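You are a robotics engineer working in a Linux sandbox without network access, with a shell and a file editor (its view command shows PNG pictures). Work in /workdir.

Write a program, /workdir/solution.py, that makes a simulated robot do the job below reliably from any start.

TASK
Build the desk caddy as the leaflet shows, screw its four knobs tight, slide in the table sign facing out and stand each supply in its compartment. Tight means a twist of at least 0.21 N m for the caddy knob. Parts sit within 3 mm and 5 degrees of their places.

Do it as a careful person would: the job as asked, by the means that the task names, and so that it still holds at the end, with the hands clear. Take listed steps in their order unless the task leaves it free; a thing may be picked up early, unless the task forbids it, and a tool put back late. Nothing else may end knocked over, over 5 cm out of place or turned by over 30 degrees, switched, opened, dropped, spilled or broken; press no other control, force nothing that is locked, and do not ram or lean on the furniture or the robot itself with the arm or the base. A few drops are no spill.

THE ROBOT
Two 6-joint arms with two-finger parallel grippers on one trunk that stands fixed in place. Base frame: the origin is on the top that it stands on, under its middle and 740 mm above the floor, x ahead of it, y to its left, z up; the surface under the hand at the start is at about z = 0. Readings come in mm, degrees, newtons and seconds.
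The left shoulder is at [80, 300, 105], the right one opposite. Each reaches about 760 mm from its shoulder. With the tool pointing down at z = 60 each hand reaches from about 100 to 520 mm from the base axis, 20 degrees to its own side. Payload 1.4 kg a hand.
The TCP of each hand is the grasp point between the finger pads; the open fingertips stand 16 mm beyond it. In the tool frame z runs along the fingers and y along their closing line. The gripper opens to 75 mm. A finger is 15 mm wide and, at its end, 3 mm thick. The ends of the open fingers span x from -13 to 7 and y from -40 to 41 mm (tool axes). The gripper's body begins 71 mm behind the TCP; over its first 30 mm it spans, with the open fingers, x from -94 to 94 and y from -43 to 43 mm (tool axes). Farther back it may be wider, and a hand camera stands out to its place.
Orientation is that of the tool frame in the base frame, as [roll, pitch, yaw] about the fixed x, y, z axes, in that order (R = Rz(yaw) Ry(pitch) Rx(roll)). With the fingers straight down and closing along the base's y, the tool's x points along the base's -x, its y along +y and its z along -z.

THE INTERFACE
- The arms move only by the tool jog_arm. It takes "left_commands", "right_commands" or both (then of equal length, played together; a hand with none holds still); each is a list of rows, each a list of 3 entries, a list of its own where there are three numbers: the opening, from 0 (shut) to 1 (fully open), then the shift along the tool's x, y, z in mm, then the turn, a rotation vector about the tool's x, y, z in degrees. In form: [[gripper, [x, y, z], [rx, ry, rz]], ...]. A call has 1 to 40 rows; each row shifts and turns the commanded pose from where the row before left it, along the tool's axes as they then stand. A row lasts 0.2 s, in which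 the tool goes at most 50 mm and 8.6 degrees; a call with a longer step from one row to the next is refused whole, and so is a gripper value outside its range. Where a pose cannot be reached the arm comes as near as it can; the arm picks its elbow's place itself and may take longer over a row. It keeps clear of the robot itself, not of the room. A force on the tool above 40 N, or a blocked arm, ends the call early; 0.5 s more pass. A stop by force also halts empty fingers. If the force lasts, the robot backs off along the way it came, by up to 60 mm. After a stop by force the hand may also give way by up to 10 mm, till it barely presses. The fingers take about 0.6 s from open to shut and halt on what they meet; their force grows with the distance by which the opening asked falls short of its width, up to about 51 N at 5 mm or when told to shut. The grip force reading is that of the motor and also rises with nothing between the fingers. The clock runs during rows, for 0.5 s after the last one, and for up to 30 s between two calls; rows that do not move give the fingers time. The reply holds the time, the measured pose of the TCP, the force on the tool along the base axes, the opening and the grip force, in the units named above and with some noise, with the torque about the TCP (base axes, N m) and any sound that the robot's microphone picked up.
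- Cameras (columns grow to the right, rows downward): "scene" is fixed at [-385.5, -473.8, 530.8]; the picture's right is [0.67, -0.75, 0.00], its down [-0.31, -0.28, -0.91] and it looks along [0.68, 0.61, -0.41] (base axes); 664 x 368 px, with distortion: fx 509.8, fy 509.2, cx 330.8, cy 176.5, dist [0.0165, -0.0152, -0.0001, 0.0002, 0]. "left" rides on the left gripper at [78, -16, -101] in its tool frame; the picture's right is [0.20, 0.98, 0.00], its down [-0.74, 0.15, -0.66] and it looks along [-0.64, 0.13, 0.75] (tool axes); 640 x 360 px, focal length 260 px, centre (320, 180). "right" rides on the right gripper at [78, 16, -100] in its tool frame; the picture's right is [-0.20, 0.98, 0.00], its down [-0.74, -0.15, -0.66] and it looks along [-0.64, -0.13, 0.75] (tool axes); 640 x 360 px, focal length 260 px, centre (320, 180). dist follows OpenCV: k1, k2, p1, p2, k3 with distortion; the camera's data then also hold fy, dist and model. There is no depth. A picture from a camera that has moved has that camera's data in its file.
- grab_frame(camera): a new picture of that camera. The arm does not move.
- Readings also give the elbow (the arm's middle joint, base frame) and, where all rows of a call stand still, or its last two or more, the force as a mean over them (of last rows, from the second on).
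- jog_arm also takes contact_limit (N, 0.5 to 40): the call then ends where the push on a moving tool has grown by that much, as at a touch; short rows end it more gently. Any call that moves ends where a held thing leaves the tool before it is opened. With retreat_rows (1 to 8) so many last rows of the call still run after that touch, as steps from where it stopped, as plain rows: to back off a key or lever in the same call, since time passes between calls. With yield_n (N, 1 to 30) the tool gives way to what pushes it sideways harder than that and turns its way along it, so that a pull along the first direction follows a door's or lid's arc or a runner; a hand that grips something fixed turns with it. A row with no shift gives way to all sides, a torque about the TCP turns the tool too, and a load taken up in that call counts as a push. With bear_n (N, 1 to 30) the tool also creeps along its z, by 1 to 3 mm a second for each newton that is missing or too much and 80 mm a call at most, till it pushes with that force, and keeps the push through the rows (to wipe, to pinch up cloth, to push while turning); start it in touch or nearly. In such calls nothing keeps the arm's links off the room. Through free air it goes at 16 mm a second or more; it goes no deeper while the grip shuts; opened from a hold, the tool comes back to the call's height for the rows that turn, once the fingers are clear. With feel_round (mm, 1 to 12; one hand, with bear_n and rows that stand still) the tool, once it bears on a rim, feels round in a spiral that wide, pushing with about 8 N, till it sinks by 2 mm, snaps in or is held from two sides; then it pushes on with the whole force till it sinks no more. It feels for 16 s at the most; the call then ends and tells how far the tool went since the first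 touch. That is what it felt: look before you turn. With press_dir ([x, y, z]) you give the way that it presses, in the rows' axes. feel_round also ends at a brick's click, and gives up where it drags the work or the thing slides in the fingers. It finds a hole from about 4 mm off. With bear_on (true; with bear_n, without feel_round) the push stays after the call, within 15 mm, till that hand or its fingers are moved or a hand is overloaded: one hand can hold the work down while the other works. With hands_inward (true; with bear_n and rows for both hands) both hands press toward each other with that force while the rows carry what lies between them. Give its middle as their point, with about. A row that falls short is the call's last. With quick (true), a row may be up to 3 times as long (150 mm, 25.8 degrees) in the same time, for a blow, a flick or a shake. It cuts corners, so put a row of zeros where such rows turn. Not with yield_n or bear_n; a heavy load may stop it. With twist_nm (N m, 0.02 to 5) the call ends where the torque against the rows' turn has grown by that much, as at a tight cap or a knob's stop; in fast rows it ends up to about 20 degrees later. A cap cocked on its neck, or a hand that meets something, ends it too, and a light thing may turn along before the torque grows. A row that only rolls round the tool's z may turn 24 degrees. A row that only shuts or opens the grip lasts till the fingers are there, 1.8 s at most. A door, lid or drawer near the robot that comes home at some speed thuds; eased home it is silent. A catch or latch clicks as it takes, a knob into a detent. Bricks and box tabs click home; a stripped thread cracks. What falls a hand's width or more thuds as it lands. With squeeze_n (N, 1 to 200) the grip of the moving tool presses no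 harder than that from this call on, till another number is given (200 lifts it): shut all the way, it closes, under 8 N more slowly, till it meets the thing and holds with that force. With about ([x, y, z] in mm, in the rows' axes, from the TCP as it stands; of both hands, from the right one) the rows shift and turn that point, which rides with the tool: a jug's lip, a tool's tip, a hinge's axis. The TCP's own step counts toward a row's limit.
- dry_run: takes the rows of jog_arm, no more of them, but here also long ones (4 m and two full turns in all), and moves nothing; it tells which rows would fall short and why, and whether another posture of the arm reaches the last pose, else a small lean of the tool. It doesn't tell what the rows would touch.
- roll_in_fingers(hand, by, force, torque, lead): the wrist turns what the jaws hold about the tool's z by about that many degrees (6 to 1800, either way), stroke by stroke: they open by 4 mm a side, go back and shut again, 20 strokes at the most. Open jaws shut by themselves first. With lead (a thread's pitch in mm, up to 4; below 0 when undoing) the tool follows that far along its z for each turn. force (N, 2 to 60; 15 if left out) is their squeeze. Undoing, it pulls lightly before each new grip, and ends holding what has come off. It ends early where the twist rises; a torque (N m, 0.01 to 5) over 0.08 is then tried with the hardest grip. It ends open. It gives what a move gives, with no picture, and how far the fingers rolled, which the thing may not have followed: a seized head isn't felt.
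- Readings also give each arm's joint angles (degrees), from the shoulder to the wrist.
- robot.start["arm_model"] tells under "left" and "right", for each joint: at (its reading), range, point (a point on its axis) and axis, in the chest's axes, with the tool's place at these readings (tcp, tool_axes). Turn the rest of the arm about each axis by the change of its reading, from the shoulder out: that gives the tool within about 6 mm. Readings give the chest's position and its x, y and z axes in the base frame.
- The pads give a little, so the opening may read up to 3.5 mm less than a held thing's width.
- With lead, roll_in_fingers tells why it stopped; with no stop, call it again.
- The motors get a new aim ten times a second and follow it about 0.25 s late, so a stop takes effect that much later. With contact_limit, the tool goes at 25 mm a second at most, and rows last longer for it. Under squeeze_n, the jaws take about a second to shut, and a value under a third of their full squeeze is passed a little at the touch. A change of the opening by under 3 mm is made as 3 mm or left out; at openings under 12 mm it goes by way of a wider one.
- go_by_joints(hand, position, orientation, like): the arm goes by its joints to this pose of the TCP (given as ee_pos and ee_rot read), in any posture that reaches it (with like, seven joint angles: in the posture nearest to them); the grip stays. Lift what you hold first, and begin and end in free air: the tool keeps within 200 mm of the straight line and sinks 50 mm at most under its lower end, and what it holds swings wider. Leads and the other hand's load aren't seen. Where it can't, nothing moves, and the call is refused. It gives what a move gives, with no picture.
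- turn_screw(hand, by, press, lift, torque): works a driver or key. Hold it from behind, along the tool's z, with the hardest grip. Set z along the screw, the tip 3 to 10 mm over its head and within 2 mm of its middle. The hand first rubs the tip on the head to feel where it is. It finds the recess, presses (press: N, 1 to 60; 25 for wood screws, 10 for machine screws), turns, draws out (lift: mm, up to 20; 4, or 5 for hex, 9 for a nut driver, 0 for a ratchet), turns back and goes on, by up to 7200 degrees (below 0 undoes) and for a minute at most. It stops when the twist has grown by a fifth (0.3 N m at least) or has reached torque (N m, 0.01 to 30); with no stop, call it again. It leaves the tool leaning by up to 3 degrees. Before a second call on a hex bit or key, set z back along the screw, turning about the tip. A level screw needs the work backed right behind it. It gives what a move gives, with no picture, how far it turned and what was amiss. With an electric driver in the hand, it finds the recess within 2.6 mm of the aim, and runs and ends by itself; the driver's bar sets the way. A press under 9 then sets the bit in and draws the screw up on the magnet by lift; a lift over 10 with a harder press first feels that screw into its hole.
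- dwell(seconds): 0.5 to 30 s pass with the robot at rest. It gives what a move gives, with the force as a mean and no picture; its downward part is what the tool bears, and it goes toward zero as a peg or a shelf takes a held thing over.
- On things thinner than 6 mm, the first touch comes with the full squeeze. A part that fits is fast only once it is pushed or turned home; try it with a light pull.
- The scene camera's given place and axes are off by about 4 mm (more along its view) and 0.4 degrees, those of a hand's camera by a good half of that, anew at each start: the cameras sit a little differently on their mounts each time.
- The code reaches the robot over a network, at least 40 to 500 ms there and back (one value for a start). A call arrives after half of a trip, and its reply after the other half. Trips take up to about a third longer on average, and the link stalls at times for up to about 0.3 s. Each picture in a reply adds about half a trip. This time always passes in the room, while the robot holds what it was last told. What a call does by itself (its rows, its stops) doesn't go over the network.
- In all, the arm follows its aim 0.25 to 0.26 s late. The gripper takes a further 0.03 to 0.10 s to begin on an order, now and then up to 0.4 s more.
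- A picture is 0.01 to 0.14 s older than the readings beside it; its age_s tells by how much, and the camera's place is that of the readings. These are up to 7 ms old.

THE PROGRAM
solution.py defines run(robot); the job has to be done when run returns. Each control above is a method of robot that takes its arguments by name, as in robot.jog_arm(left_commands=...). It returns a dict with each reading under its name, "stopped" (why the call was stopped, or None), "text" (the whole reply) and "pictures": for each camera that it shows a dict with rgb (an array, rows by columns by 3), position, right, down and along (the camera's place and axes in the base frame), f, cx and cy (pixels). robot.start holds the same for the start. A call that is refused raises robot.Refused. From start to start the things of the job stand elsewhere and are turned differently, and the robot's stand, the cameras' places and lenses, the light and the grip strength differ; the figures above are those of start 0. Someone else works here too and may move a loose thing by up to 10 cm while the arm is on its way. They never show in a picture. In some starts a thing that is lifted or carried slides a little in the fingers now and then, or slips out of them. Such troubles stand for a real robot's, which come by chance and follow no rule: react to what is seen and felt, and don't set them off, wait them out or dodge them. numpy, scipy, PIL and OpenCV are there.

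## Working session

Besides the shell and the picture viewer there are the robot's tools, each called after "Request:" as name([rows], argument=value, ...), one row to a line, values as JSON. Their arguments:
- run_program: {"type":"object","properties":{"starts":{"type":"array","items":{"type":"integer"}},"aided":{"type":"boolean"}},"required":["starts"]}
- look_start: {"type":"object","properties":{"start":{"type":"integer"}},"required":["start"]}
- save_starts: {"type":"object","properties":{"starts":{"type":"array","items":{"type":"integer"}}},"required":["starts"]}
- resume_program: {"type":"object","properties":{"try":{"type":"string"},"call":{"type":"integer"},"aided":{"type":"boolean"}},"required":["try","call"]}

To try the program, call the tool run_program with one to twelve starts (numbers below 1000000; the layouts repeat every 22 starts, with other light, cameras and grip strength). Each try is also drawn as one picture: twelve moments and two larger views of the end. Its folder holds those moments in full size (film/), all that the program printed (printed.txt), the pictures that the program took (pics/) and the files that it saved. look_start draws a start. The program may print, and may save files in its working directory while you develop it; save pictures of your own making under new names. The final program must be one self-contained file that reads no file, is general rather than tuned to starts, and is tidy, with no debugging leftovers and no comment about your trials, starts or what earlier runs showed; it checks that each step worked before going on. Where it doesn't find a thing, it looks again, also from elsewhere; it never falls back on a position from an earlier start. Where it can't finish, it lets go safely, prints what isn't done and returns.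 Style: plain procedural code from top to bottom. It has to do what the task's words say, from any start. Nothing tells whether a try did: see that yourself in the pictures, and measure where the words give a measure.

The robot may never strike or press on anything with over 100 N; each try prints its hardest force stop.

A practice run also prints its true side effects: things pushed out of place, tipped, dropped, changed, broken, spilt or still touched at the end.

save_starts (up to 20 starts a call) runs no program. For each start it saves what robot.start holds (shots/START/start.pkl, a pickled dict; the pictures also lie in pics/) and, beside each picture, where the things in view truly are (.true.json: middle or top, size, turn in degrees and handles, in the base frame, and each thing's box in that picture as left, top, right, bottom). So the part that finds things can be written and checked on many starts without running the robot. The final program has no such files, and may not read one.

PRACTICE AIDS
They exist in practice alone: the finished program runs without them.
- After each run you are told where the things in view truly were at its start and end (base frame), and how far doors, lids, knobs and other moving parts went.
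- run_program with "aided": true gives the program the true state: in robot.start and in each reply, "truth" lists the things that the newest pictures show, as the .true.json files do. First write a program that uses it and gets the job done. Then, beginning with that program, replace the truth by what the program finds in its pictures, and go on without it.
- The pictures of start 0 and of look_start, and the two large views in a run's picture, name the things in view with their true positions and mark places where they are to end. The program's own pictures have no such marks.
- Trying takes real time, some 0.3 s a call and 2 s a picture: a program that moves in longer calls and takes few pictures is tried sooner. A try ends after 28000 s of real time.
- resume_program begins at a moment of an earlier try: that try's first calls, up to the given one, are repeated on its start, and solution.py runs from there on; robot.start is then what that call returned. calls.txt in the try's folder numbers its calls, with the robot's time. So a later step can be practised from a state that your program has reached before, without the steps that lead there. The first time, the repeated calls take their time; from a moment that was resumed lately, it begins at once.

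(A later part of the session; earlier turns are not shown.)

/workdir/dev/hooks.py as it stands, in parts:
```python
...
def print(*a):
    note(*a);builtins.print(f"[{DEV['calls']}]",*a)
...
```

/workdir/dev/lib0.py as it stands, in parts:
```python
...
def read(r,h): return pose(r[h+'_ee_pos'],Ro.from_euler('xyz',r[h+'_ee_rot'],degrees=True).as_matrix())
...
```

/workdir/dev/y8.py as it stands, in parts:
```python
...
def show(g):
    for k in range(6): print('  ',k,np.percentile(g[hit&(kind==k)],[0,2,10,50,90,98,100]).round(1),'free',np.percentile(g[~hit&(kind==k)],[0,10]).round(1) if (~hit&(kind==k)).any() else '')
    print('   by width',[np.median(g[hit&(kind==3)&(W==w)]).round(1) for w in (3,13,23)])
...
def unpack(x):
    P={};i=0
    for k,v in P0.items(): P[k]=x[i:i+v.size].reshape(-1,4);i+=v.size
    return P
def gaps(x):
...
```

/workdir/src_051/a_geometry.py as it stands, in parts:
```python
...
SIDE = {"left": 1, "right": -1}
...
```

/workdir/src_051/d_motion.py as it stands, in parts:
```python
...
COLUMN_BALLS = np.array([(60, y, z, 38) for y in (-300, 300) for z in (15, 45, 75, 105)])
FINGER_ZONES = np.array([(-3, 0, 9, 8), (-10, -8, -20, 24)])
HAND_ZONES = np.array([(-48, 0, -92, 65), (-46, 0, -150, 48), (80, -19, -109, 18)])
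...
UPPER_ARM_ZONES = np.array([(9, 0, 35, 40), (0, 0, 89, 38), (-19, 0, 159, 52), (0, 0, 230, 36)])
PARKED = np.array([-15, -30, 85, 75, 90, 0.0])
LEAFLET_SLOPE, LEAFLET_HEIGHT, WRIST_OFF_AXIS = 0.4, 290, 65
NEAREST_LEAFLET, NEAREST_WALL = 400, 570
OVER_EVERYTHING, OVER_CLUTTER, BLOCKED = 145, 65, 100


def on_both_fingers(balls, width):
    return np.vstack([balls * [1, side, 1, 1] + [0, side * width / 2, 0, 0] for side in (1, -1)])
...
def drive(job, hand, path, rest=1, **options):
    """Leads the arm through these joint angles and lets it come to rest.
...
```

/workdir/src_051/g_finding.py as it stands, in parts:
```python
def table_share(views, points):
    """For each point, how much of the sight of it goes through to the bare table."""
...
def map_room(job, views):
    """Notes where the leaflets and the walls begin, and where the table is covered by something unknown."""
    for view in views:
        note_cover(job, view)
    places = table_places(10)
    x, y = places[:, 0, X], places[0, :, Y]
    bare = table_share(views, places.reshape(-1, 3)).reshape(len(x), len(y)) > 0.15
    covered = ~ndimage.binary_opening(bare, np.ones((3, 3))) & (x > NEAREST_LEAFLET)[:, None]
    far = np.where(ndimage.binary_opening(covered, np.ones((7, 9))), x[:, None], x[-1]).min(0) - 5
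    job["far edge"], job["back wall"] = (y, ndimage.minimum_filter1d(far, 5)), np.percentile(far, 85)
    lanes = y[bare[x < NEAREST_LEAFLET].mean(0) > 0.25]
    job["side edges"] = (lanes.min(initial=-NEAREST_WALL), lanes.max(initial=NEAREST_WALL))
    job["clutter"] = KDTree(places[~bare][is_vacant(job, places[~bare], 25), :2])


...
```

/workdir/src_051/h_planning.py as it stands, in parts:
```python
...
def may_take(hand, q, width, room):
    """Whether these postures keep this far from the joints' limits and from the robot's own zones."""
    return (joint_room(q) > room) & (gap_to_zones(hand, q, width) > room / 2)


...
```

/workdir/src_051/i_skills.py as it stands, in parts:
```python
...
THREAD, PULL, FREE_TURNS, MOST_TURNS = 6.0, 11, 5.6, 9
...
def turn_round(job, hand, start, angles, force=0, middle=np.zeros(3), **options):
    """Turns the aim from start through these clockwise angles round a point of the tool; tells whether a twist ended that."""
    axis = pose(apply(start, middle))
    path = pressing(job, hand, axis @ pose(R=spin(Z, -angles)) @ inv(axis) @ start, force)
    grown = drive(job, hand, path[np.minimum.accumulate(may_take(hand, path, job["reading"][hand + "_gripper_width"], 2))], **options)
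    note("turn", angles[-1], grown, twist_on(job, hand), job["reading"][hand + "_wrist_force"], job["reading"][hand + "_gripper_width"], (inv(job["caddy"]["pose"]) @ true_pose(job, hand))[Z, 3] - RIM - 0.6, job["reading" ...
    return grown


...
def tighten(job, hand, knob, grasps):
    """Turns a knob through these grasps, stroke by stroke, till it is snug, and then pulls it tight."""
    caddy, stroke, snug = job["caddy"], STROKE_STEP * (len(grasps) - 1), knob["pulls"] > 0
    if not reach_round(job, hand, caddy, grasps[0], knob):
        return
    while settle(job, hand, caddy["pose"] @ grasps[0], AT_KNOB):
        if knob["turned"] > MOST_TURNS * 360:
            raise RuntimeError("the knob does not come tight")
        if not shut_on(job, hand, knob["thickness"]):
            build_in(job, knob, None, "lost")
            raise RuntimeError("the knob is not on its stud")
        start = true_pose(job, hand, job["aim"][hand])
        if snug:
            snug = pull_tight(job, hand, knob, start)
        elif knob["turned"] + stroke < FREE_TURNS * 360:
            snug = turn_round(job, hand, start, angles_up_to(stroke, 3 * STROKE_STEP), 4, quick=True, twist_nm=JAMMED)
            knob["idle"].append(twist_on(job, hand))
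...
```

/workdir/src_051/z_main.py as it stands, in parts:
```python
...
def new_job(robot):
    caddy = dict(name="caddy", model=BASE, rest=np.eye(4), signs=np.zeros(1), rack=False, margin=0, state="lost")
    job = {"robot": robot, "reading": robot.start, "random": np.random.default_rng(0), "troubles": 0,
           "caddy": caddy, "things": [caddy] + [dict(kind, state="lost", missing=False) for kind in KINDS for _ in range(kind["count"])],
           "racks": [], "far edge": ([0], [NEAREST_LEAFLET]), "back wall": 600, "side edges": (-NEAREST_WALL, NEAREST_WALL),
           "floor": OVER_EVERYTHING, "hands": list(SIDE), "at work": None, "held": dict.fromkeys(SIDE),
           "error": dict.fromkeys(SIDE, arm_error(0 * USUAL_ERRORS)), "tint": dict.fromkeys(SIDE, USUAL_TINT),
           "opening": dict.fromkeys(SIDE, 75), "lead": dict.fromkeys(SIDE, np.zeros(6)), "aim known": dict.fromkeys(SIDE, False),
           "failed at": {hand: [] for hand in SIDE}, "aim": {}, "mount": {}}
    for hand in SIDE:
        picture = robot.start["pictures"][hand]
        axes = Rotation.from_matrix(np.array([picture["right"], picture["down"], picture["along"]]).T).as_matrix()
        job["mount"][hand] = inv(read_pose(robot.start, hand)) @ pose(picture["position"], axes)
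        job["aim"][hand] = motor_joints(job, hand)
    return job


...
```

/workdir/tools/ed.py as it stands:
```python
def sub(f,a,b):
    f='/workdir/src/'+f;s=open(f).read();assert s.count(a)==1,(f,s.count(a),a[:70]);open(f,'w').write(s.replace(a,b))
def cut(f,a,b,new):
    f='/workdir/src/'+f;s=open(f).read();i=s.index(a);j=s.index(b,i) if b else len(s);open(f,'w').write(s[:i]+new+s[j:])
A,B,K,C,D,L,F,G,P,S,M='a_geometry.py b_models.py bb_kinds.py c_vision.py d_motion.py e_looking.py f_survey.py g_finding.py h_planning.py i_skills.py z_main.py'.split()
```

```bash
cd /workdir && cat src/f_survey.py; cat dev/y8.py; cat dev/y5.py; cat dev/y2.py; cat dev/off.py
```

```text
# ---------------------------------------------------------------- finding everything on the table

def table_places(step):
    """A grid over the part of the table that the arms may reach."""
    return np.stack(np.meshgrid(np.arange(-100, 721, step), np.arange(-1000, 1061, step), [0.0], indexing="ij"), -1)[:, :, 0]


def seen_at(view, image, points):
    """The image's values where these points appear."""
    return sample(image, project(view, points.reshape(-1, 3)).reshape(-1, points.shape[-2], 2)).reshape(points.shape[:-1])


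def widened(view, colour, pixels):
    return cv2.dilate(view["like"][colour].astype(np.float32), np.ones((pixels, pixels)))


def base_guesses(views):
    """Poses at which a view shows a wooden square with the four stripes round it, the best first."""
    guesses, places = [], table_places(10).reshape(-1, 3)
    inner = np.array([(x, y, FLOOR) for x in (-40, 0, 40) for y in (-40, 0, 40)])
    stripe = np.array([(x, y, FLOOR) for x in (-22, 0, 22) for y in (-54, -63, -72)])
    for view in views:
        sight = sight_of(view["camera"], view["free"], places)
        near = np.flatnonzero((sight > 0.15) & (places[:, X] < 480))
        near = near[seen_at(view, view["like"][WOOD], places[near, None] + inner).mean(1) > 0.5] if len(near) else near
        if len(near):
            poses = (pose(places[near])[:, None] @ pose(R=spin(Z, np.arange(0, 360.0, 10))))[:800].reshape(-1, 4, 4)
            stripes = [seen_at(view, widened(view, colour, 5), apply(poses @ upright(0, 0, 0, 90 * k), stripe))
                       for k, colour in enumerate((RED, YELLOW, GREEN, BLUE))]
            scores = np.reshape(stripes, (4, -1, 3, 3)).max(3).mean((0, 2))
            scores *= seen_at(view, view["like"][WOOD], apply(poses, inner)).mean(1)
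            guesses.append((scores.max() * sight[near[scores.argmax() // 36]] ** 0.2, poses[scores.argmax()], view))
    return sorted(guesses, key=lambda guess: -guess[0])


def nearest_hands(job, place):
    return sorted(job["hands"], key=lambda hand: np.linalg.norm(arm_root(hand) - place))


def places_near(hand, radius):
    places = table_places(45).reshape(-1, 3)
    return places[(np.linalg.norm(places - arm_root(hand), axis=1) < radius) & (places[:, X] < 560)]


def get_bearings(job):
    """Looks over the table with both hands, finds the base and calibrates on it; returns the views."""
    views, sightings, open_views, job["hands"] = [], [], {}, list(SIDE)
    for hand in SIDE:
        set_opening(job, hand, 75)
        open_views[hand] = [look(job, hand)]
        park(job, hand)
        open_views[hand].append(look(job, hand))
        set_opening(job, hand, 0)
    for _ in range(3):
        for hand in SIDE:
            views += look_over(job, hand, places_near(hand, 680), 8, [v for v in views if v["hand"] == hand])
            measure_tint(job, [v for v in views + open_views[hand] if v["hand"] == hand])
            measure_mount(job, open_views[hand])
        for view in views:
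            place_camera(job, view)
        for score, job["caddy"]["pose"], view in base_guesses(views)[:6]:
            note("base guess", score, job["caddy"]["pose"][:2, 3], yaw_of(job["caddy"]["pose"]))
            if sight_base(job, view, sightings, 18):
                break
        if sightings:
            break
    else:
        raise RuntimeError("the base is nowhere to be seen")
    job["caddy"]["state"] = "loose"
    for hand in nearest_hands(job, job["caddy"]["pose"][:3, 3]):
        if not calibrate(job, hand, sightings, views):
            job["hands"].remove(hand)
    for view in views:
        place_camera(job, view)
    return [view for view in views if view["hand"] in job["hands"]]


exec(open('/workdir/dev/off.py').read())
import re
R=[r+(44,) for r in pickle.load(open('/workdir/dev/sc2.pkl','rb'))]
for k,Q,t in pickle.load(open('/workdir/runs/033_start0/dry.pkl','rb')):
    m=re.search(r'\(row (\d+): ([^;]*)',t);n=int(m[1]) if m else len(Q)
    if n>=17: R.append(('left','right' if k=='column' else 'mast',Q,n,m[2] if m else 'ok',47))
R=[r for r in R if r[3]>13]
Dt=[((r[2][r[3]-1]+r[2][min(r[3],len(r[2])-1)])/2,r[4]!='ok',r[5],0 if r[0]==r[1] else 2 if r[1]=='mast' else 1) for r in R]
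for tag,w,k,Q,t in pickle.load(open('/workdir/runs/054_start18/probe.pkl','rb')):
    kind=4 if tag=='mast' else 3
    if k and k>1: Dt.append(((Q[k-1]+Q[k-2])/2,True,w,kind))
    elif not k: Dt.append((Q[-1],False,w,kind))
Dt+=[(np.array(q),True,26,5) for q in ([86.5,6.8,105.4,68,86.8,-53],[86.2,7.2,105.2,68.6,86.6,-48.3],[86.3,5.3,106.6,67.7,87,-47.1],[86.7,3.6,108.1,67.7,87.1,-46.4])]
Q,hit,W,kind=map(np.array,zip(*Dt));print(np.bincount(kind))
T=tool_at('left',Q);n=len(Q)
def frames(arm,a):
    sh=pose(arm_root(arm),spin(Z,-SIDE[arm]*a[...,0]))@pose([SHOULDER_OUT,0,0]);return sh,sh@pose(R=spin(Y,a[...,1]))
F1,F2=frames('left',Q);G1,G2=frames('right',PARKED)
old=np.array([gap_to_zones('left',q,w) for q,w in zip(Q,W)])
def show(g):
    for k in range(6): print('  ',k,np.percentile(g[hit&(kind==k)],[0,2,10,50,90,98,100]).round(1),'free',np.percentile(g[~hit&(kind==k)],[0,10]).round(1) if (~hit&(kind==k)).any() else '')
    print('   by width',[np.median(g[hit&(kind==3)&(W==w)]).round(1) for w in (3,13,23)])
show(old)
P0=dict(fing=[(-3,1,9,7),(-10,3,-18,13),(-20,6,-45,20)],body=[(-70,0,-85,40),(-44,22,-88,38),(-44,-22,-88,38),(-10,0,-88,40),(-46,0,-145,48),(80,-19,-109,18)],
 foot=[(66,75,36,37),(59,0,72,45)],sh=[(-13,0,-12,57),(10,0,-10,30)],arm=UPPER_ARM_ZONES,mast=[(-2,0,29,53),(-7,0,50,47),(0,0,55,32)])
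P0={k:np.array(v,float) for k,v in P0.items()};x0=np.concatenate([v.ravel() for v in P0.values()])
def unpack(x):
    P={};i=0
    for k,v in P0.items(): P[k]=x[i:i+v.size].reshape(-1,4);i+=v.size
    return P
def gaps(x):
    P=unpack(x);f=P['fing'];b=P['body']
    loc=np.concatenate([f[None,:,:3]*[1,s,1]+W[:,None,None]*[0,s/2,0] for s in (1,-1)]+[np.broadcast_to(b[:,:3],(n,len(b),3))],1);r=np.r_[f[:,3],f[:,3],b[:,3]]
    C=np.einsum('nij,nkj->nki',T[:,:3,:3],loc)+T[:,None,:3,3]
    ft=P['foot'];m=P['mast'];F=np.array([(ft[0,0],y+s*ft[0,1],*ft[0,2:]) for y in (300,-300) for s in (1,-1)]+[(ft[1,0],y,*ft[1,2:]) for y in (300,-300)]+list(m[:2]*[1,0,1,1])+[(-0.34*(z-m[2,2]),0,z,m[2,3]) for z in range(90,400,25)])
    sh=P['sh']*[1,0,1,1];ar=P['arm']*[1,0,1,1];F=np.vstack([F,np.c_[apply(G1,sh[:,:3]),sh[:,3]],np.c_[apply(G2,ar[:,:3]),ar[:,3]]])
    O=np.concatenate([np.broadcast_to(F[:,:3],(n,len(F),3)),apply(F1,sh[:,:3]),apply(F2,ar[:,:3])],1);ro=np.r_[F[:,3],sh[:,3],ar[:,3]]
    d=np.sqrt(np.maximum((C**2).sum(-1)[:,:,None]+(O**2).sum(-1)[:,None]-2*C@O.transpose(0,2,1),0))-r[:,None]-ro
    return np.minimum(d.min((1,2)),3*(150.5+0.23*Q[:,1]-Q[:,2]))
def res(x):
    a=gaps(x);a=np.where(hit,a,np.minimum(a,0));return np.r_[a*np.where(a>0,1.5,1)*np.where(kind==5,3,1),(x-x0)/6]
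s=least_squares(res,x0,loss='soft_l1',f_scale=3,max_nfev=45);x=s.x.round(0)
for k,v in unpack(x).items(): print(k,v.astype(int).tolist())
show(gaps(x))
exec(open('/workdir/dev/off.py').read())
job=last_ck(sys.argv[1],int(sys.argv[2]));forget_failures(job);job['troubles']=0
s=[t for t in job['things'] if t['name']=='table sign'][0]
if len(sys.argv)>3:
    for t in job['things']:
        if t['state']=='loose' and t is not s: t['state']='lost'
print(s['pose'][:3,3],len(s['grasps']))
for hand in SIDE:
    c=strain_to_take(job,hand,s,s['grasps']);at=s['pose']@s['grasps']
    tools=np.stack([at,backed_off(job,hand,at,s['standoff']),backed_off(job,hand,at,SHORT+5),drawn_up(job,hand,at,s)],1)
    q=joints_to_reach(job,hand,tools);room=joint_room(q)
    print(hand)
    for k in np.argsort(-np.nan_to_num(room,nan=-99).min(1)):
        if room[k].min()>-3:
            print(' ',k,'tilt',tilt_of(at[k]).round(0),'z',at[k,:3,Z],'x',at[k,:3,X],'room',room[k].round(0),'zones',gap_to_zones(hand,q[k],s['thickness']+WAY_IN).round(0),'clear',clearance(supposing(job,s,margin=-3)[0],hand,q[k],s['thickness']+WAY_IN)[0].round(0),c[k].round(1))
exec(open('/workdir/dev/off.py').read())
import time
r=sys.argv[1]
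for c in map(int,sys.argv[2].split(',')):
    job=last_ck(r,c)
    if len(sys.argv)>3: job['troubles']=int(sys.argv[3])
    for kinds in STEPS:
        left=[t for t in job['things'] if t['name'] in [k['name'] for k in kinds] and t['state']!='built']
        if left: break
    t0=time.time();print('--',c,[t['name'] for t in left],'troubles',job['troubles'],{h:len(v) for h,v in job['failed at'].items()})
    try: choose(job,[t for t in left if t['state']!='lost'])
    except RuntimeError as e: print('ERR',e)
    print('   time',round(time.time()-t0,1))
import glob,sys,pickle
sys.path.insert(0,'/workdir/tools')
from mont import mont
for f in sorted(glob.glob('/workdir/src/*.py')): exec(compile(open(f).read(),f,'exec'))
np.set_printoptions(precision=2,suppress=True,linewidth=190)
def note(*a): print(*[round(float(x),2) if isinstance(x,(float,np.floating)) else x for x in a])
def checkpoint(*a): pass
def rundir(r): return sorted(glob.glob(f'/workdir/runs/{r}*'))[0]
def log(r): return pickle.load(open(rundir(r)+'/log.pkl','rb'))
def ck(r,c): return pickle.load(open(rundir(r)+f'/ck_{c}.pkl','rb'))
def toview(d):
    rgb=cv2.imdecode(d['png'],1);v=dict(rgb=rgb,like=colour_maps(rgb,d.get('tint',USUAL_TINT)),focal=d['f'],centre=d['c'],camera=d['camera'],hand=d['hand'],joints=d['joints'],tool=d['tool'],fingers=finger_model(d['width']),things=d['things'],width=d['width'])
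    v['free']=d['free'] if 'free' in d else open_view(dict(mount={d['hand']:inv(d['tool'])@d['camera']},held={d['hand']:None}),d['hand'],d['width']);return v
def views(r,calls=None): return {l[1]:toview(l[2]) for l in log(r) if l[0]=='view' and (calls is None or l[1] in calls)}
def draw(view,bodies=(),s=2,crop=None,gamma=.8):
    im=cv2.resize(np.clip(255*(view['rgb']/255)**gamma,0,255).astype(np.uint8)[...,::-1],None,fx=s,fy=s,interpolation=cv2.INTER_CUBIC)
    for n,b in enumerate(bodies):
        E=visible_edges(view,[b]+[c for c in bodies if c is not b]) if len(b['model']['points']) else None
        for p,N in zip((project(view,apply(b['pose'],E['points']))+.5)*s-.5,E['normals']):
            t=np.array([N[1],-N[0]])*s*.4;cv2.line(im,tuple(np.round((p-t)*8).astype(int)),tuple(np.round((p+t)*8).astype(int)),(255,0,255),1,cv2.LINE_AA,3)
    im=im[::-1,::-1].copy()
    if crop: x,y,a,b=crop;im=im[max(0,int((y-b)*s)):int((y+b)*s),max(0,int((x-a)*s)):int((x+a)*s)].copy()
    return im
def classes(view):
    pal=np.array([[120,160,120],[120,190,230],[30,70,140],[0,0,255],[0,255,255],[0,255,0],[255,0,0],[200,200,0],[255,255,255],[0,140,255],[255,0,160],[60,60,60],[0,0,0]],float)
    M=view['like'].astype(float);return (pal[M.argmax(0)]*M.max(0)[...,None]).astype(np.uint8)[::-1,::-1].copy()
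class Fake:
    def __init__(s,n): s.start=pickle.load(open(f'/workdir/shots/{n}/start.pkl','rb'))
def pfit(builder,p0,cases,rounds=4,prior=2.0,leeway=(3,3,3,2,2,2)):
    """cases: [view,pose,other bodies]; fits the builder's parameters and every pose"""
    from scipy.spatial import cKDTree
    p=np.array(p0,float);n=len(p)
    for it in range(rounds):
        M=builder(*p);P=[builder(*(p+.1*e)) for e in np.eye(n)];H=np.eye(n)/prior**2;g=(np.array(p0)-p)/prior**2;res=[]
        for c in cases:
            v=c[0];b=dict(model=M,pose=c[1]);B=[b]+c[2];fit(v,B,leeway,stages=ROUGH_TO_FINE[(0 if it==0 else 3):]);c[1]=b['pose']
            E=visible_edges(v,B);px=project(v,apply(b['pose'],E['points']));sh,cl=match_by_contrast(v,px,E,2.5 if it<rounds-2 else 1.5)
            w=cl/(1+(sh/.7)**2);J=[]
            def allpts(m):
                eye=apply(inv(b['pose']),v['camera'][:3,3]);pts=[m['points']];ds=[m['directions']]
                for x,y,r,z0,z1,_ in m['cylinders']:
                    dx,dy=eye[:2]-(x,y)
                    if np.hypot(dx,dy)>1.2*r and z1-z0>=2:
                        hs=spaced(z0,z1,m['step'])[:,None]*[0,0,1]
                        for a in np.arctan2(dy,dx)+np.arccos(r/np.hypot(dx,dy))*np.array([1,-1]): pts.append([x+r*np.cos(a),y+r*np.sin(a),0]+hs);ds.append(np.tile([0,0,1.],(len(hs),1)))
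                return np.vstack(pts),np.vstack(ds)
            A,D=allpts(M);d0=D[cKDTree(A).query(E['points'])[1]]
            for m in P:
                A2,D2=allpts(m);k=cKDTree(np.c_[A2,10*D2]).query(np.c_[E['points'],10*d0])[1];dl=A2[k]-E['points'];dl-=(dl*(d0+D2[k])/2).sum(1)[:,None]*(d0+D2[k])/2;dl[np.linalg.norm(dl,axis=1)>.3]=0
                J.append(((project(v,apply(b['pose'],E['points']+dl))-px)*E['normals']).sum(1)/.1)
            for e in np.eye(6): J.append(((project(v,apply(nudge(b['pose'],.01*e),E['points']))-px)*E['normals']).sum(1)/.01)
            J=np.array(J).T;A_=J.T@(J*w[:,None])*4;A_[n:,n:]+=np.diag(1/np.square(leeway));b_=J.T@(w*sh)*4
            K=A_[:n,n:]@np.linalg.inv(A_[n:,n:]);H+=A_[:n,:n]-K@A_[n:,:n];g+=b_[:n]-K@b_[n:];res.append(np.sqrt((w*sh**2).sum()/w.sum()))
        p=p+np.linalg.solve(H,g);print(p,'sd',np.sqrt(np.diag(np.linalg.inv(H))),'rms',np.mean(res).round(2))
    return p
def th(v,n): return next(t for t in v['things'] if t['name']==n)
def fing(v): return dict(model=v['fingers'],pose=v['tool'])
import json
def old_survey(r):
    job=pickle.load(open(sorted(glob.glob(rundir(r)+'/ck_*.pkl'))[0],'rb'));V=[]
    for c,v in views(r).items():
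        if v['width']<5 and v['joints'][3]<100 and v['hand'] in (job['hands'] if len(job['hands'])==2 else ['left']): v['call']=c;place_camera(job,v);V.append(v)
    job['tint']={}
    for h in {v['hand'] for v in V}: measure_tint(job,[v for v in V if v['hand']==h])
    return job,V
def true_things(n):
    out={}
    for f in glob.glob(f'/workdir/shots/{n}/**/*.true.json',recursive=True):
        d=json.load(open(f))
        for t in (d if isinstance(d,list) else d['things']): out[t['name'],tuple(np.round(t['centre']))]=t
    return list(out.values())
def ortho(V,step=2.5):
    P=table_places(step);F=P.reshape(-1,3);acc=np.zeros(P.shape);W=np.zeros(P.shape[:2])
    for v in V:
        w=(sight_of(v['camera'],v['free'],F).reshape(P.shape[:2]))**3;acc+=w[...,None]*sample(v['rgb'],project(v,P));W+=w
    return (acc/(W[...,None]+1e-9))[::-1,::-1,::-1].astype(np.uint8).copy()
def run_truth(r):
    out={}
    for l in log(r):
        if l[0]=='call':
            for t in l[4].get('truth') or []: out[t['name'],tuple(np.round(t['centre']))]=t
    return list(out.values())
def report(job,tr):
    pairs=[]
    for t in job['things']:
        key=t['name'].split()[0].replace('caddy','base');c=[u for u in tr if key in u['name'] and (key!='glue' or t['name'] in u['name'])]
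        if t['state']=='lost': print('  LOST',t['name'],[u['centre'] for u in c]);continue
        if not c: print('  ?',t['name'],t['pose'][:2,3]);continue
        pairs.append((t,min(c,key=lambda u:np.linalg.norm(t['pose'][:2,3]-u['centre'][:2]))))
    A=np.array([t['pose'][:3,3] for t,u in pairs]);B=np.array([u['centre'] for t,u in pairs])
    x=least_squares(lambda x:(apply(upright(x[0],x[1],0,x[2]),A)-B)[:,:2].ravel(),[0,0,0.],loss='cauchy',f_scale=4).x;D=np.linalg.norm((apply(upright(x[0],x[1],0,x[2]),A)-B)[:,:2],axis=1);print('  frame',x,'median',np.median(D).round(1))
    for (t,u),d in zip(pairs,D):
        a=wrap(yaw_of(t['pose'])+x[2]-u['yaw'],360 if len(t['signs'])>1 else 180) if has_heading(t) else 0
        if d>10 or abs(a)>8: print('  OFF',t['name'],t['pose'][:2,3],u['centre'],round(d),round(a),t['signs'])
def relinked(job):
    for t in job['things'][1:]: t.update({a:b for a,b in [k for k in KINDS if k['name']==t['name']][0].items() if a!='signs'})
    return job
def last_ck(r,call):
    return relinked(ck(r,max(c for c in (int(f.split('_')[-1][:-4]) for f in glob.glob(rundir(r)+'/ck_*.pkl')) if c<=call)))
def gaps_by_term(job,hand,q,width):
    q=q[None];(c,r),(L,lr)=arm_balls(job,hand,q,width);out=[]
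    for nm,C,R in (('hand',c,r),('link',L,lr)):
        for t in standing_things(job)+job['racks']:
            g=[gap_to_thing(t,C[:,i:i+1],R[i:i+1])[0] for i in range(len(R))];out.append((min(g),nm,int(np.argmin(g)),t.get('name','rack')))
        out+=[(gap_to_room(job,C,R)[0],nm,'room'),(gap_to_balls(C,R,MAST_BALLS[:,:3],MAST_BALLS[:,3])[0],nm,'mast')]
        for k,(a,b) in enumerate(arm_balls(job,other(hand),PARKED,75)): out.append((gap_to_balls(C,R,a,b)[0],nm,'parked',k))
    out+=[(gap_to_balls(c,r,COLUMN_BALLS[:,:3],COLUMN_BALLS[:,3])[0],'column'),(gap_to_balls(c,r,L[:,:5],lr[:5])[0],'self')]
    return [(round(float(o[0]),1),)+o[1:] for o in sorted(out,key=lambda o:o[0])[:5]]
```

```bash
cd /workdir && cat > /tmp/e1.py <<'EOF'
exec(open('/workdir/tools/ed.py').read())
cut(D,"FINGER_ZONES =","PARKED =",'''FINGER_ZONES = np.array([(-3, -1, 9, 7), (-35, 5, -31, 14), (-1, 3, -50, 19)])
HAND_ZONES = np.array([(-56, 28, -122, 53), (-51, -6, -79, 46), (-19, 2, -101, 48), (-42, -20, -164, 55), (82, -19, -101, 12)])
FIXED_ZONES = np.array([(65, y, 36, 39) for y in (-376, -224, 224, 376)] + [(59, y, 72, 45) for y in (-300, 300)]
                       + [(0, 0, 26, 55), (-15, 0, 68, 51)] + [(-0.34 * (z - 77), 0, z, 26) for z in range(90, 400, 25)])
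SHOULDER_ZONES = np.array([(-12, 0, -7, 57)])
UPPER_ARM_ZONES = np.array([(9, 0, 24, 42), (0, 0, 84, 38), (-22, 0, 151, 58), (0, 0, 230, 36)])
''')
EOF
python3 /tmp/e1.py && sed -n '1,/^show(old)/p' dev/y8.py > dev/y8b.py && python3 dev/y8b.py; cat src/a_geometry.py | sed -n 60,150p
```

```text
[481 404 214 281 180   4]
   0 [-24.2 -13.9  -6.   -1.    2.8   5.    7.3] free [-15.2  -1.6]
   1 [-19.9  -9.3  -4.8   0.3   5.4   9.5  14.2] free [-10.9  -1.7]
   2 [-19.1 -15.5  -7.8   1.8  13.6  16.7  19.5] free [-10.4  -2.6]
   3 [-7.2 -3.8 -2.4 -0.7  0.6  1.8  4.4] free [0.4 0.4]
   4 [-21.   -6.8  -4.6  -0.3  10.   14.9  16.8] free [-5.1 -1.9]
   5 [18.6 18.6 18.8 19.4 20.1 20.3 20.4] free 
   by width [np.float64(-0.9), np.float64(-0.7), np.float64(-0.7)]


def levelled(T, rest):
    """The pose nearest to T in which a thing rests on the table as it does in the pose rest."""
    return pose(T[:3, 3] * [1, 1, 0]) @ turned(rest, yaw_of(T @ inv(rest)))


def wrap(degrees, period=360):
    return (degrees + period / 2) % period - period / 2


def is_near(a, b, limit):
    """Whether two poses differ by less than this many millimetres and degrees."""
    return np.abs(offset(a, b)).max() < limit


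def nudge(T, step):
    """T moved in its own axes by three shifts and a rotation vector."""
    return T @ pose(step[:3], Rotation.from_rotvec(step[3:], degrees=True).as_matrix())


def offset(A, B):
    """The step that nudges A to B."""
    D = inv(A) @ B
    return np.concatenate([D[..., :3, 3], Rotation.from_matrix(D[..., :3, :3]).as_rotvec(degrees=True)], -1)


def between(A, B, count):
    """Poses on the straight way from A to B, without A."""
    return np.array([nudge(A, offset(A, B) * k / count) for k in range(1, count + 1)])


def ramp(x, zero, one):
    return np.clip((x - zero) / (one - zero), 0, 1)


def band(x, a, b, c, d):
    return np.minimum(ramp(x, a, b), ramp(x, d, c))


# ---------------------------------------------------------------- the arms' kinematics

SIDE = {"left": 1, "right": -1}
LOWEST = np.array([-148, -88, 29, -88, 2, -118.0])
HIGHEST = np.array([173, 118, 147, 88, 178, 118.0])
UPPER_ARM, FOREARM, FOREARM_BEND, WRIST_LINK, SHOULDER_OUT = 264.0, 252.24, 13.76, 74.0, 20.0
WRIST_IN_TOOL = np.array([-44.0, 0.0, -166.3])


def arm_root(hand):
    return np.array([60.0, 300.0 * SIDE[hand], 105.0])


def arm_chain(hand, q):
    """Shoulder, elbow and the two wrist joints at the joint angles q, and the tool's pose."""
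    q = np.moveaxis(np.asarray(q, float), -1, 0)
    swing, pitch = spin(Z, -SIDE[hand] * q[0]), q[1] + q[2] + q[3] - 180
    joints = [arm_root(hand) + SHOULDER_OUT * swing[..., X]]
    for length, angle in ((UPPER_ARM, q[1]), (FOREARM, q[1] + q[2] - FOREARM_BEND), (-WRIST_LINK, pitch)):
        joints.append(joints[-1] + length * (swing @ spin(Y, angle))[..., Z])
    R = swing @ spin(Y, pitch) @ spin(X, SIDE[hand] * (q[4] - 90)) @ spin(Z, SIDE[hand] * q[5]) @ DOWN
    return joints, pose(joints[-1] - R @ WRIST_IN_TOOL, R)


def tool_at(hand, q):
    return arm_chain(hand, q)[1]


def joints_for(hand, T):
    """Joint angles for the tool pose T; not a number where it is too far away."""
    wrist = T[..., :3, 3] + T[..., :3, :3] @ WRIST_IN_TOOL - arm_root(hand)
    swing = np.degrees(np.arctan2(wrist[..., Y], wrist[..., X]))
    M = spin(Z, -swing) @ T[..., :3, :3] @ DOWN
    pitch = np.arctan2(M[..., 0, 2], M[..., 2, 2])
    lean = np.degrees(np.arcsin(np.clip(-M[..., 1, 2], -1, 1)))
    roll = np.degrees(np.arctan2(M[..., 1, 0], M[..., 1, 1]))
    out = np.hypot(wrist[..., X], wrist[..., Y]) - SHOULDER_OUT + WRIST_LINK * np.sin(pitch)
    up = wrist[..., Z] + WRIST_LINK * np.cos(pitch)
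    cosine = (out ** 2 + up ** 2 - UPPER_ARM ** 2 - FOREARM ** 2) / (2 * UPPER_ARM * FOREARM)
    bend = np.arccos(np.where(np.abs(cosine) <= 1, cosine, np.nan))
    shoulder = np.degrees(np.arctan2(out, up) - np.arctan2(FOREARM * np.sin(bend), UPPER_ARM + FOREARM * cosine))
    elbow = np.degrees(bend) + FOREARM_BEND
    s = SIDE[hand]
    return np.stack([-s * swing, shoulder, elbow, 180 + np.degrees(pitch) - shoulder - elbow, 90 + s * lean, s * roll], -1)


def joint_room(q):
    """Degrees left to the nearest joint limit."""
    return np.nan_to_num(np.minimum(q - LOWEST, HIGHEST - q).min(-1), nan=-999)
```

```bash
cd /workdir && time python3 dev/y8.py | tail -14
```

```text
   by width [np.float64(-0.9), np.float64(-0.7), np.float64(-0.7)]
fing [[-3, -1, 8, 8], [-35, 5, -29, 12], [-1, 2, -50, 20]]
body [[-79, -35, -64, 17], [-52, 21, -121, 57], [-38, -17, -74, 33], [-18, 2, -99, 47], [-45, -24, -160, 53], [82, -19, -102, 13]]
foot [[65, 76, 36, 39], [59, 0, 72, 45]]
sh [[-14, 0, -6, 59], [10, 0, -10, 30]]
arm [[6, 0, 25, 44], [2, 0, 86, 37], [-24, 0, 148, 56], [0, 0, 230, 36]]
mast [[-2, 0, 30, 55], [-9, 0, 74, 43], [0, 0, 58, 31]]
   0 [-24.2 -14.   -6.3  -1.3   2.3   4.4   7.3] free [-15.2  -2.6]
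   1 [-23.4  -8.3  -5.3  -0.5   3.8   7.8  12.1] free [-11.3  -1. ]
   2 [-18.2 -17.6  -8.5  -0.2   7.4  12.7  16.6] free [-12.6  -3.9]
   3 [-4.8 -3.7 -2.5 -1.1  0.6  1.5  2.9] free [-0.9 -0.9]
   4 [-18.6 -15.2  -6.1  -1.1   3.3   5.9  10.8] free [-12.6  -4.6]
   5 [6.  6.1 6.2 6.7 7.3 7.5 7.5] free 
   by width [np.float64(-0.9), np.float64(-1.1), np.float64(-1.1)]
real	0m25.909s
user	0m25.561s
sys	0m4.373s
```

```bash
cd /workdir && cat > dev/y9.py <<'EOF'
src=open('/workdir/dev/y8.py').read()
exec(src[:src.index("P0=dict(")])
base=dict(fing=[(-3,-1,9,7),(-35,5,-31,14),(-1,3,-50,19)],body=[(-79,-35,-64,17),(-79,35,-64,17),(-52,21,-121,57),(-38,-17,-74,33),(-18,2,-99,47),(-45,-24,-160,53),(82,-19,-102,13)],
 foot=[(65,76,36,39),(59,0,72,45)],sh=[(-14,0,-6,59)],arm=[(6,0,25,44),(2,0,86,37),(-24,0,148,56),(0,0,230,36)],mast=[(-2,0,30,55),(-9,0,74,43),(0,0,58,31)])
P0={k:np.array(v,float) for k,v in base.items()};x0=np.concatenate([v.ravel() for v in P0.values()])
exec(src[src.index("def unpack"):src.index("s=least_squares")])
for it in range(3):
    s=least_squares(res,x0,loss='soft_l1',f_scale=3,max_nfev=45);x0=s.x.round(0)
    print('cost',s.cost)
    for k,v in unpack(x0).items(): print(k,v.astype(int).tolist())
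    show(gaps(x0))
EOF
time python3 dev/y9.py | tail -45
```

```text
   4 [-21.   -6.8  -4.6  -0.3  10.   14.9  16.8] free [-5.1 -1.9]
   5 [18.6 18.6 18.8 19.4 20.1 20.3 20.4] free 
   by width [np.float64(-0.9), np.float64(-0.7), np.float64(-0.7)]
cost 7023.256113550881
fing [[-3, -1, 9, 7], [-34, 6, -27, 10], [-1, 3, -50, 19]]
body [[-80, -36, -62, 15], [-79, 31, -62, 16], [-47, 18, -133, 63], [-38, -18, -73, 32], [-20, 2, -103, 50], [-44, -26, -169, 53], [82, -19, -101, 12]]
foot [[65, 76, 36, 39], [59, 0, 72, 45]]
sh [[-13, 0, -7, 58]]
arm [[7, 0, 24, 43], [-1, 0, 85, 39], [-23, 0, 158, 55], [0, 0, 230, 36]]
mast [[-1, 0, 29, 55], [-10, 0, 73, 44], [0, 0, 65, 29]]
   0 [-24.2 -13.9  -5.9  -0.7   2.9   4.9   7.3] free [-15.2  -1.9]
   1 [-19.   -8.4  -4.9  -0.    3.9   6.3   9.4] free [-10.9  -2. ]
   2 [-19.1 -17.2  -6.1  -0.1   8.1  13.2  19.2] free [-12.4  -3.4]
   3 [-4.5 -3.3 -2.1 -0.7  0.7  1.5  3.6] free [-0.3 -0.3]
   4 [-18.7 -14.2  -5.9  -1.1   3.5   4.9   6.9] free [-12.4  -2.4]
   5 [5.8 5.8 5.9 6.4 7.  7.2 7.2] free 
   by width [np.float64(-0.7), np.float64(-0.7), np.float64(-0.8)]
cost 7013.796338194679
fing [[-3, -1, 9, 7], [-34, 6, -27, 10], [-1, 3, -50, 19]]
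body [[-80, -36, -62, 15], [-78, 31, -62, 16], [-47, 18, -135, 64], [-38, -20, -72, 29], [-20, 2, -104, 50], [-44, -27, -170, 52], [82, -19, -101, 12]]
foot [[65, 76, 36, 39], [59, 0, 72, 45]]
sh [[-13, 0, -7, 58]]
arm [[7, 0, 24, 43], [-1, 0, 85, 38], [-23, 0, 159, 55], [0, 0, 230, 36]]
mast [[-1, 0, 29, 55], [-10, 0, 73, 44], [0, 0, 66, 29]]
   0 [-24.2 -13.9  -5.9  -0.6   3.    4.9   7.3] free [-15.2  -1.3]
   1 [-18.3  -8.1  -4.6   0.1   4.    6.3   9.4] free [-10.9  -1.7]
   2 [-20.8 -17.4  -6.1  -0.1   8.   13.2  18.5] free [-12.5  -3.5]
   3 [-4.6 -3.  -2.  -0.7  0.8  2.5  4.6] free [0.7 0.7]
   4 [-19.8 -14.9  -6.2  -1.4   3.2   4.1   6.7] free [-12.6  -2.5]
   5 [5.4 5.5 5.6 6.1 6.7 6.8 6.9] free 
   by width [np.float64(-0.4), np.float64(-0.7), np.float64(-0.8)]
cost 7013.727206246025
fing [[-3, -1, 9, 7], [-34, 6, -27, 10], [-1, 3, -50, 19]]
body [[-80, -36, -63, 16], [-78, 31, -62, 17], [-47, 18, -135, 64], [-37, -26, -68, 23], [-20, 2, -105, 51], [-44, -28, -170, 52], [82, -19, -101, 13]]
foot [[65, 76, 36, 39], [59, 0, 72, 45]]
sh [[-13, 0, -7, 58]]
arm [[7, 0, 24, 42], [-1, 0, 85, 38], [-23, 0, 159, 54], [0, 0, 230, 36]]
mast [[-1, 0, 29, 55], [-10, 0, 73, 44], [0, 0, 66, 28]]
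   0 [-24.2 -13.9  -5.9  -0.6   3.    5.    7.4] free [-15.2  -1.9]
   1 [-18.   -8.7  -4.9   0.1   3.6   6.2   9.6] free [-10.9  -1.7]
   2 [-19.8 -16.4  -6.   -0.4   8.   13.4  19.5] free [-12.4  -3.4]
   3 [-5.6 -3.2 -2.  -0.5  1.1  1.9  3.6] free [-0.3 -0.3]
   4 [-18.8 -14.1  -5.9  -1.    3.3   4.7   7. ] free [-12.   -2.5]
   5 [5.8 5.8 6.  6.5 7.1 7.2 7.3] free 
   by width [np.float64(-0.2), np.float64(-0.6), np.float64(-0.6)]
real	0m58.405s
user	0m58.397s
sys	0m8.987s
```

```bash
cd /workdir && cat > /tmp/e1.py <<'EOF'
exec(open('/workdir/tools/ed.py').read())
cut(D,"FINGER_ZONES =","PARKED =",'''FINGER_ZONES = np.array([(-3, -1, 9, 7), (-34, 6, -27, 10), (-1, 3, -50, 19), (-80, 12, -62, 16)])
HAND_ZONES = np.array([(-47, 18, -133, 63), (-38, -18, -73, 32), (-20, 2, -103, 50), (-44, -26, -169, 53), (82, -19, -101, 12)])
FIXED_ZONES = np.array([(65, y, 36, 39) for y in (-376, -224, 224, 376)] + [(59, y, 72, 45) for y in (-300, 300)]
                       + [(-1, 0, 29, 55), (-10, 0, 73, 44)] + [(-0.34 * (z - 65), 0, z, 29) for z in range(90, 400, 25)])
SHOULDER_ZONES = np.array([(-13, 0, -7, 58)])
UPPER_ARM_ZONES = np.array([(7, 0, 24, 43), (-1, 0, 85, 39), (-23, 0, 158, 55), (0, 0, 230, 36)])
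''')
sub(G,'''    bare = table_share(views, places.reshape(-1, 3)).reshape(len(x), len(y)) > 0.15
''','''    share = table_share(views, places.reshape(-1, 3)).reshape(len(x), len(y))
    bare, surely_bare = share > 0.15, share > 0.85
''')
sub(G,'''    job["far edge"], job["back wall"] = (y, ndimage.minimum_filter1d(far, 5)), np.percentile(far, 85)
    lanes = y[bare[x < NEAREST_LEAFLET].mean(0) > 0.25]
    job["side edges"] = (lanes.min(initial=-NEAREST_WALL), lanes.max(initial=NEAREST_WALL))
''','''    lanes = y[surely_bare[x < NEAREST_LEAFLET].mean(0) > 0.25]
    right, left = lanes.min(initial=-NEAREST_WALL), lanes.max(initial=NEAREST_WALL)
    rows = x[surely_bare[:, (right <= y) & (y <= left)].mean(1) > 0.15]
    job["far edge"], job["side edges"] = (y, ndimage.minimum_filter1d(far, 5)), (right, left)
    job["back wall"] = min(np.percentile(far, 85), rows.max(initial=NEAREST_BACK_WALL))
''')
sub(D,"NEAREST_LEAFLET, NEAREST_WALL = 400, 570","NEAREST_LEAFLET, NEAREST_WALL, NEAREST_BACK_WALL = 400, 570, 600")
sub(D,"OVER_EVERYTHING, OVER_CLUTTER, BLOCKED = 145, 65, 100\n",'''OVER_EVERYTHING, OVER_CLUTTER, BLOCKED = 145, 65, 100
UNKNOWN_ROOM = {"far edge": ([0], [NEAREST_LEAFLET]), "back wall": NEAREST_BACK_WALL,
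                "side edges": (-NEAREST_WALL, NEAREST_WALL), "floor": OVER_EVERYTHING}
''')
sub(M,'''           "racks": [], "far edge": ([0], [NEAREST_LEAFLET]), "back wall": 600, "side edges": (-NEAREST_WALL, NEAREST_WALL),
           "floor": OVER_EVERYTHING, "hands": list(SIDE), "at work": None, "held": dict.fromkeys(SIDE),
''','''           "racks": [], "hands": list(SIDE), "at work": None, "held": dict.fromkeys(SIDE),
''')
sub(F,'''    views, sightings, open_views, job["hands"] = [], [], {}, list(SIDE)
''','''    views, sightings, open_views = [], [], {}
    job.update(UNKNOWN_ROOM, hands=list(SIDE))
''')
sub(S,'''    grown = drive(job, hand, path[np.minimum.accumulate(may_take(hand, path, job["reading"][hand + "_gripper_width"], 2))], **options)
''','''    allowed = np.minimum.accumulate(may_take(hand, path, job["reading"][hand + "_gripper_width"], 2))
    if allowed.mean() < 0.5:
        raise RuntimeError("the hand has no room to turn the knob")
    grown = drive(job, hand, path[allowed], **options)
''')
sub(S,'''        if knob["turned"] > MOST_TURNS * 360:
''','''        if knob["turned"] > MOST_TURNS * 360:
            knob["turned"] -= 720
''')
EOF
python3 /tmp/e1.py && sed -i 's/True,26,5/True,55,5/' dev/y8.py dev/y8b.py && python3 dev/y8b.py; grep -n "far edge\|back wall\|side edges" src/*.py | cut -c1-160; cat dev/map.py
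```

```text
[481 404 214 281 180   4]
   0 [-24.2 -13.9  -5.9  -0.7   2.9   4.9   7.3] free [-15.2  -1.9]
   1 [-19.   -8.4  -5.   -0.2   3.8   6.3   9.4] free [-10.9  -1.6]
   2 [-19.1 -17.2  -7.4  -0.6   7.9  13.2  19.2] free [-12.4  -4.7]
   3 [-4.3 -3.1 -2.1 -0.7  0.7  1.5  3.6] free [-0.3 -0.3]
   4 [-18.7  -7.7  -4.4  -1.    2.8   5.2   6.6] free [-6.  -2.4]
   5 [3.  3.  3.  3.4 4.  4.1 4.1] free 
   by width [np.float64(-0.7), np.float64(-0.7), np.float64(-0.8)]
src/d_motion.py:57:UNKNOWN_ROOM = {"far edge": ([0], [NEAREST_LEAFLET]), "back wall": NEAREST_BACK_WALL,
src/d_motion.py:58:                "side edges": (-NEAREST_WALL, NEAREST_WALL), "floor": OVER_EVERYTHING}
src/d_motion.py:104:    front, (right, left) = np.interp(y, *job["far edge"]), job["side edges"]
src/d_motion.py:106:    return (np.minimum.reduce([leaflet, job["back wall"] - x, left - y, y - right]) - radii).min(-1)
src/g_finding.py:24:    job["far edge"], job["side edges"] = (y, ndimage.minimum_filter1d(far, 5)), (right, left)
src/g_finding.py:25:    job["back wall"] = min(np.percentile(far, 85), rows.max(initial=NEAREST_BACK_WALL))
exec(open('/workdir/dev/off.py').read())
# map.py RUN ck,ck : top view of what is believed
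def top(job,s=.8):
    im=np.full((int(900*s),int(1500*s),3),255,np.uint8);c=job['caddy']['pose'][1,3]
    px=lambda p:np.stack([(750-(p[...,1]-c))*s,(750-p[...,0])*s],-1).astype(np.int32)
    for p in px(job['clutter'].data): cv2.circle(im,tuple(map(int,p)),2,(170,170,170),-1)
    y,f=job['far edge'];cv2.polylines(im,[px(np.c_[f,y])],False,(0,0,255),1)
    for t in job['racks']+[t for t in job['things'] if t['state']=='loose']:
        P=px(apply(t['pose'],t['model']['points']));cv2.polylines(im,[cv2.convexHull(P)],True,(200,0,0) if 'name' in t else (0,100,180),1)
        if 'name' in t: cv2.putText(im,t['name'][:10],tuple(map(int,P.mean(0)+[8,-8])),0,.4,(0,0,0),1)
    cv2.line(im,*[tuple(map(int,p)) for p in px(apply(job['caddy']['pose'],np.array([[-40,-60,0],[40,-60,0.]])))],(0,0,255),3)
    for h in SIDE: cv2.circle(im,tuple(map(int,px(arm_root(h)))),30,(0,150,0),1)
    return im[:,int(250*s):int(1250*s)]
if __name__=='__main__' and 'map.py' in sys.argv[0]:
    cv2.imwrite('/workdir/v/v2.png',np.hstack([top(ck(sys.argv[1],int(c))) for c in sys.argv[2].split(',')]))
```

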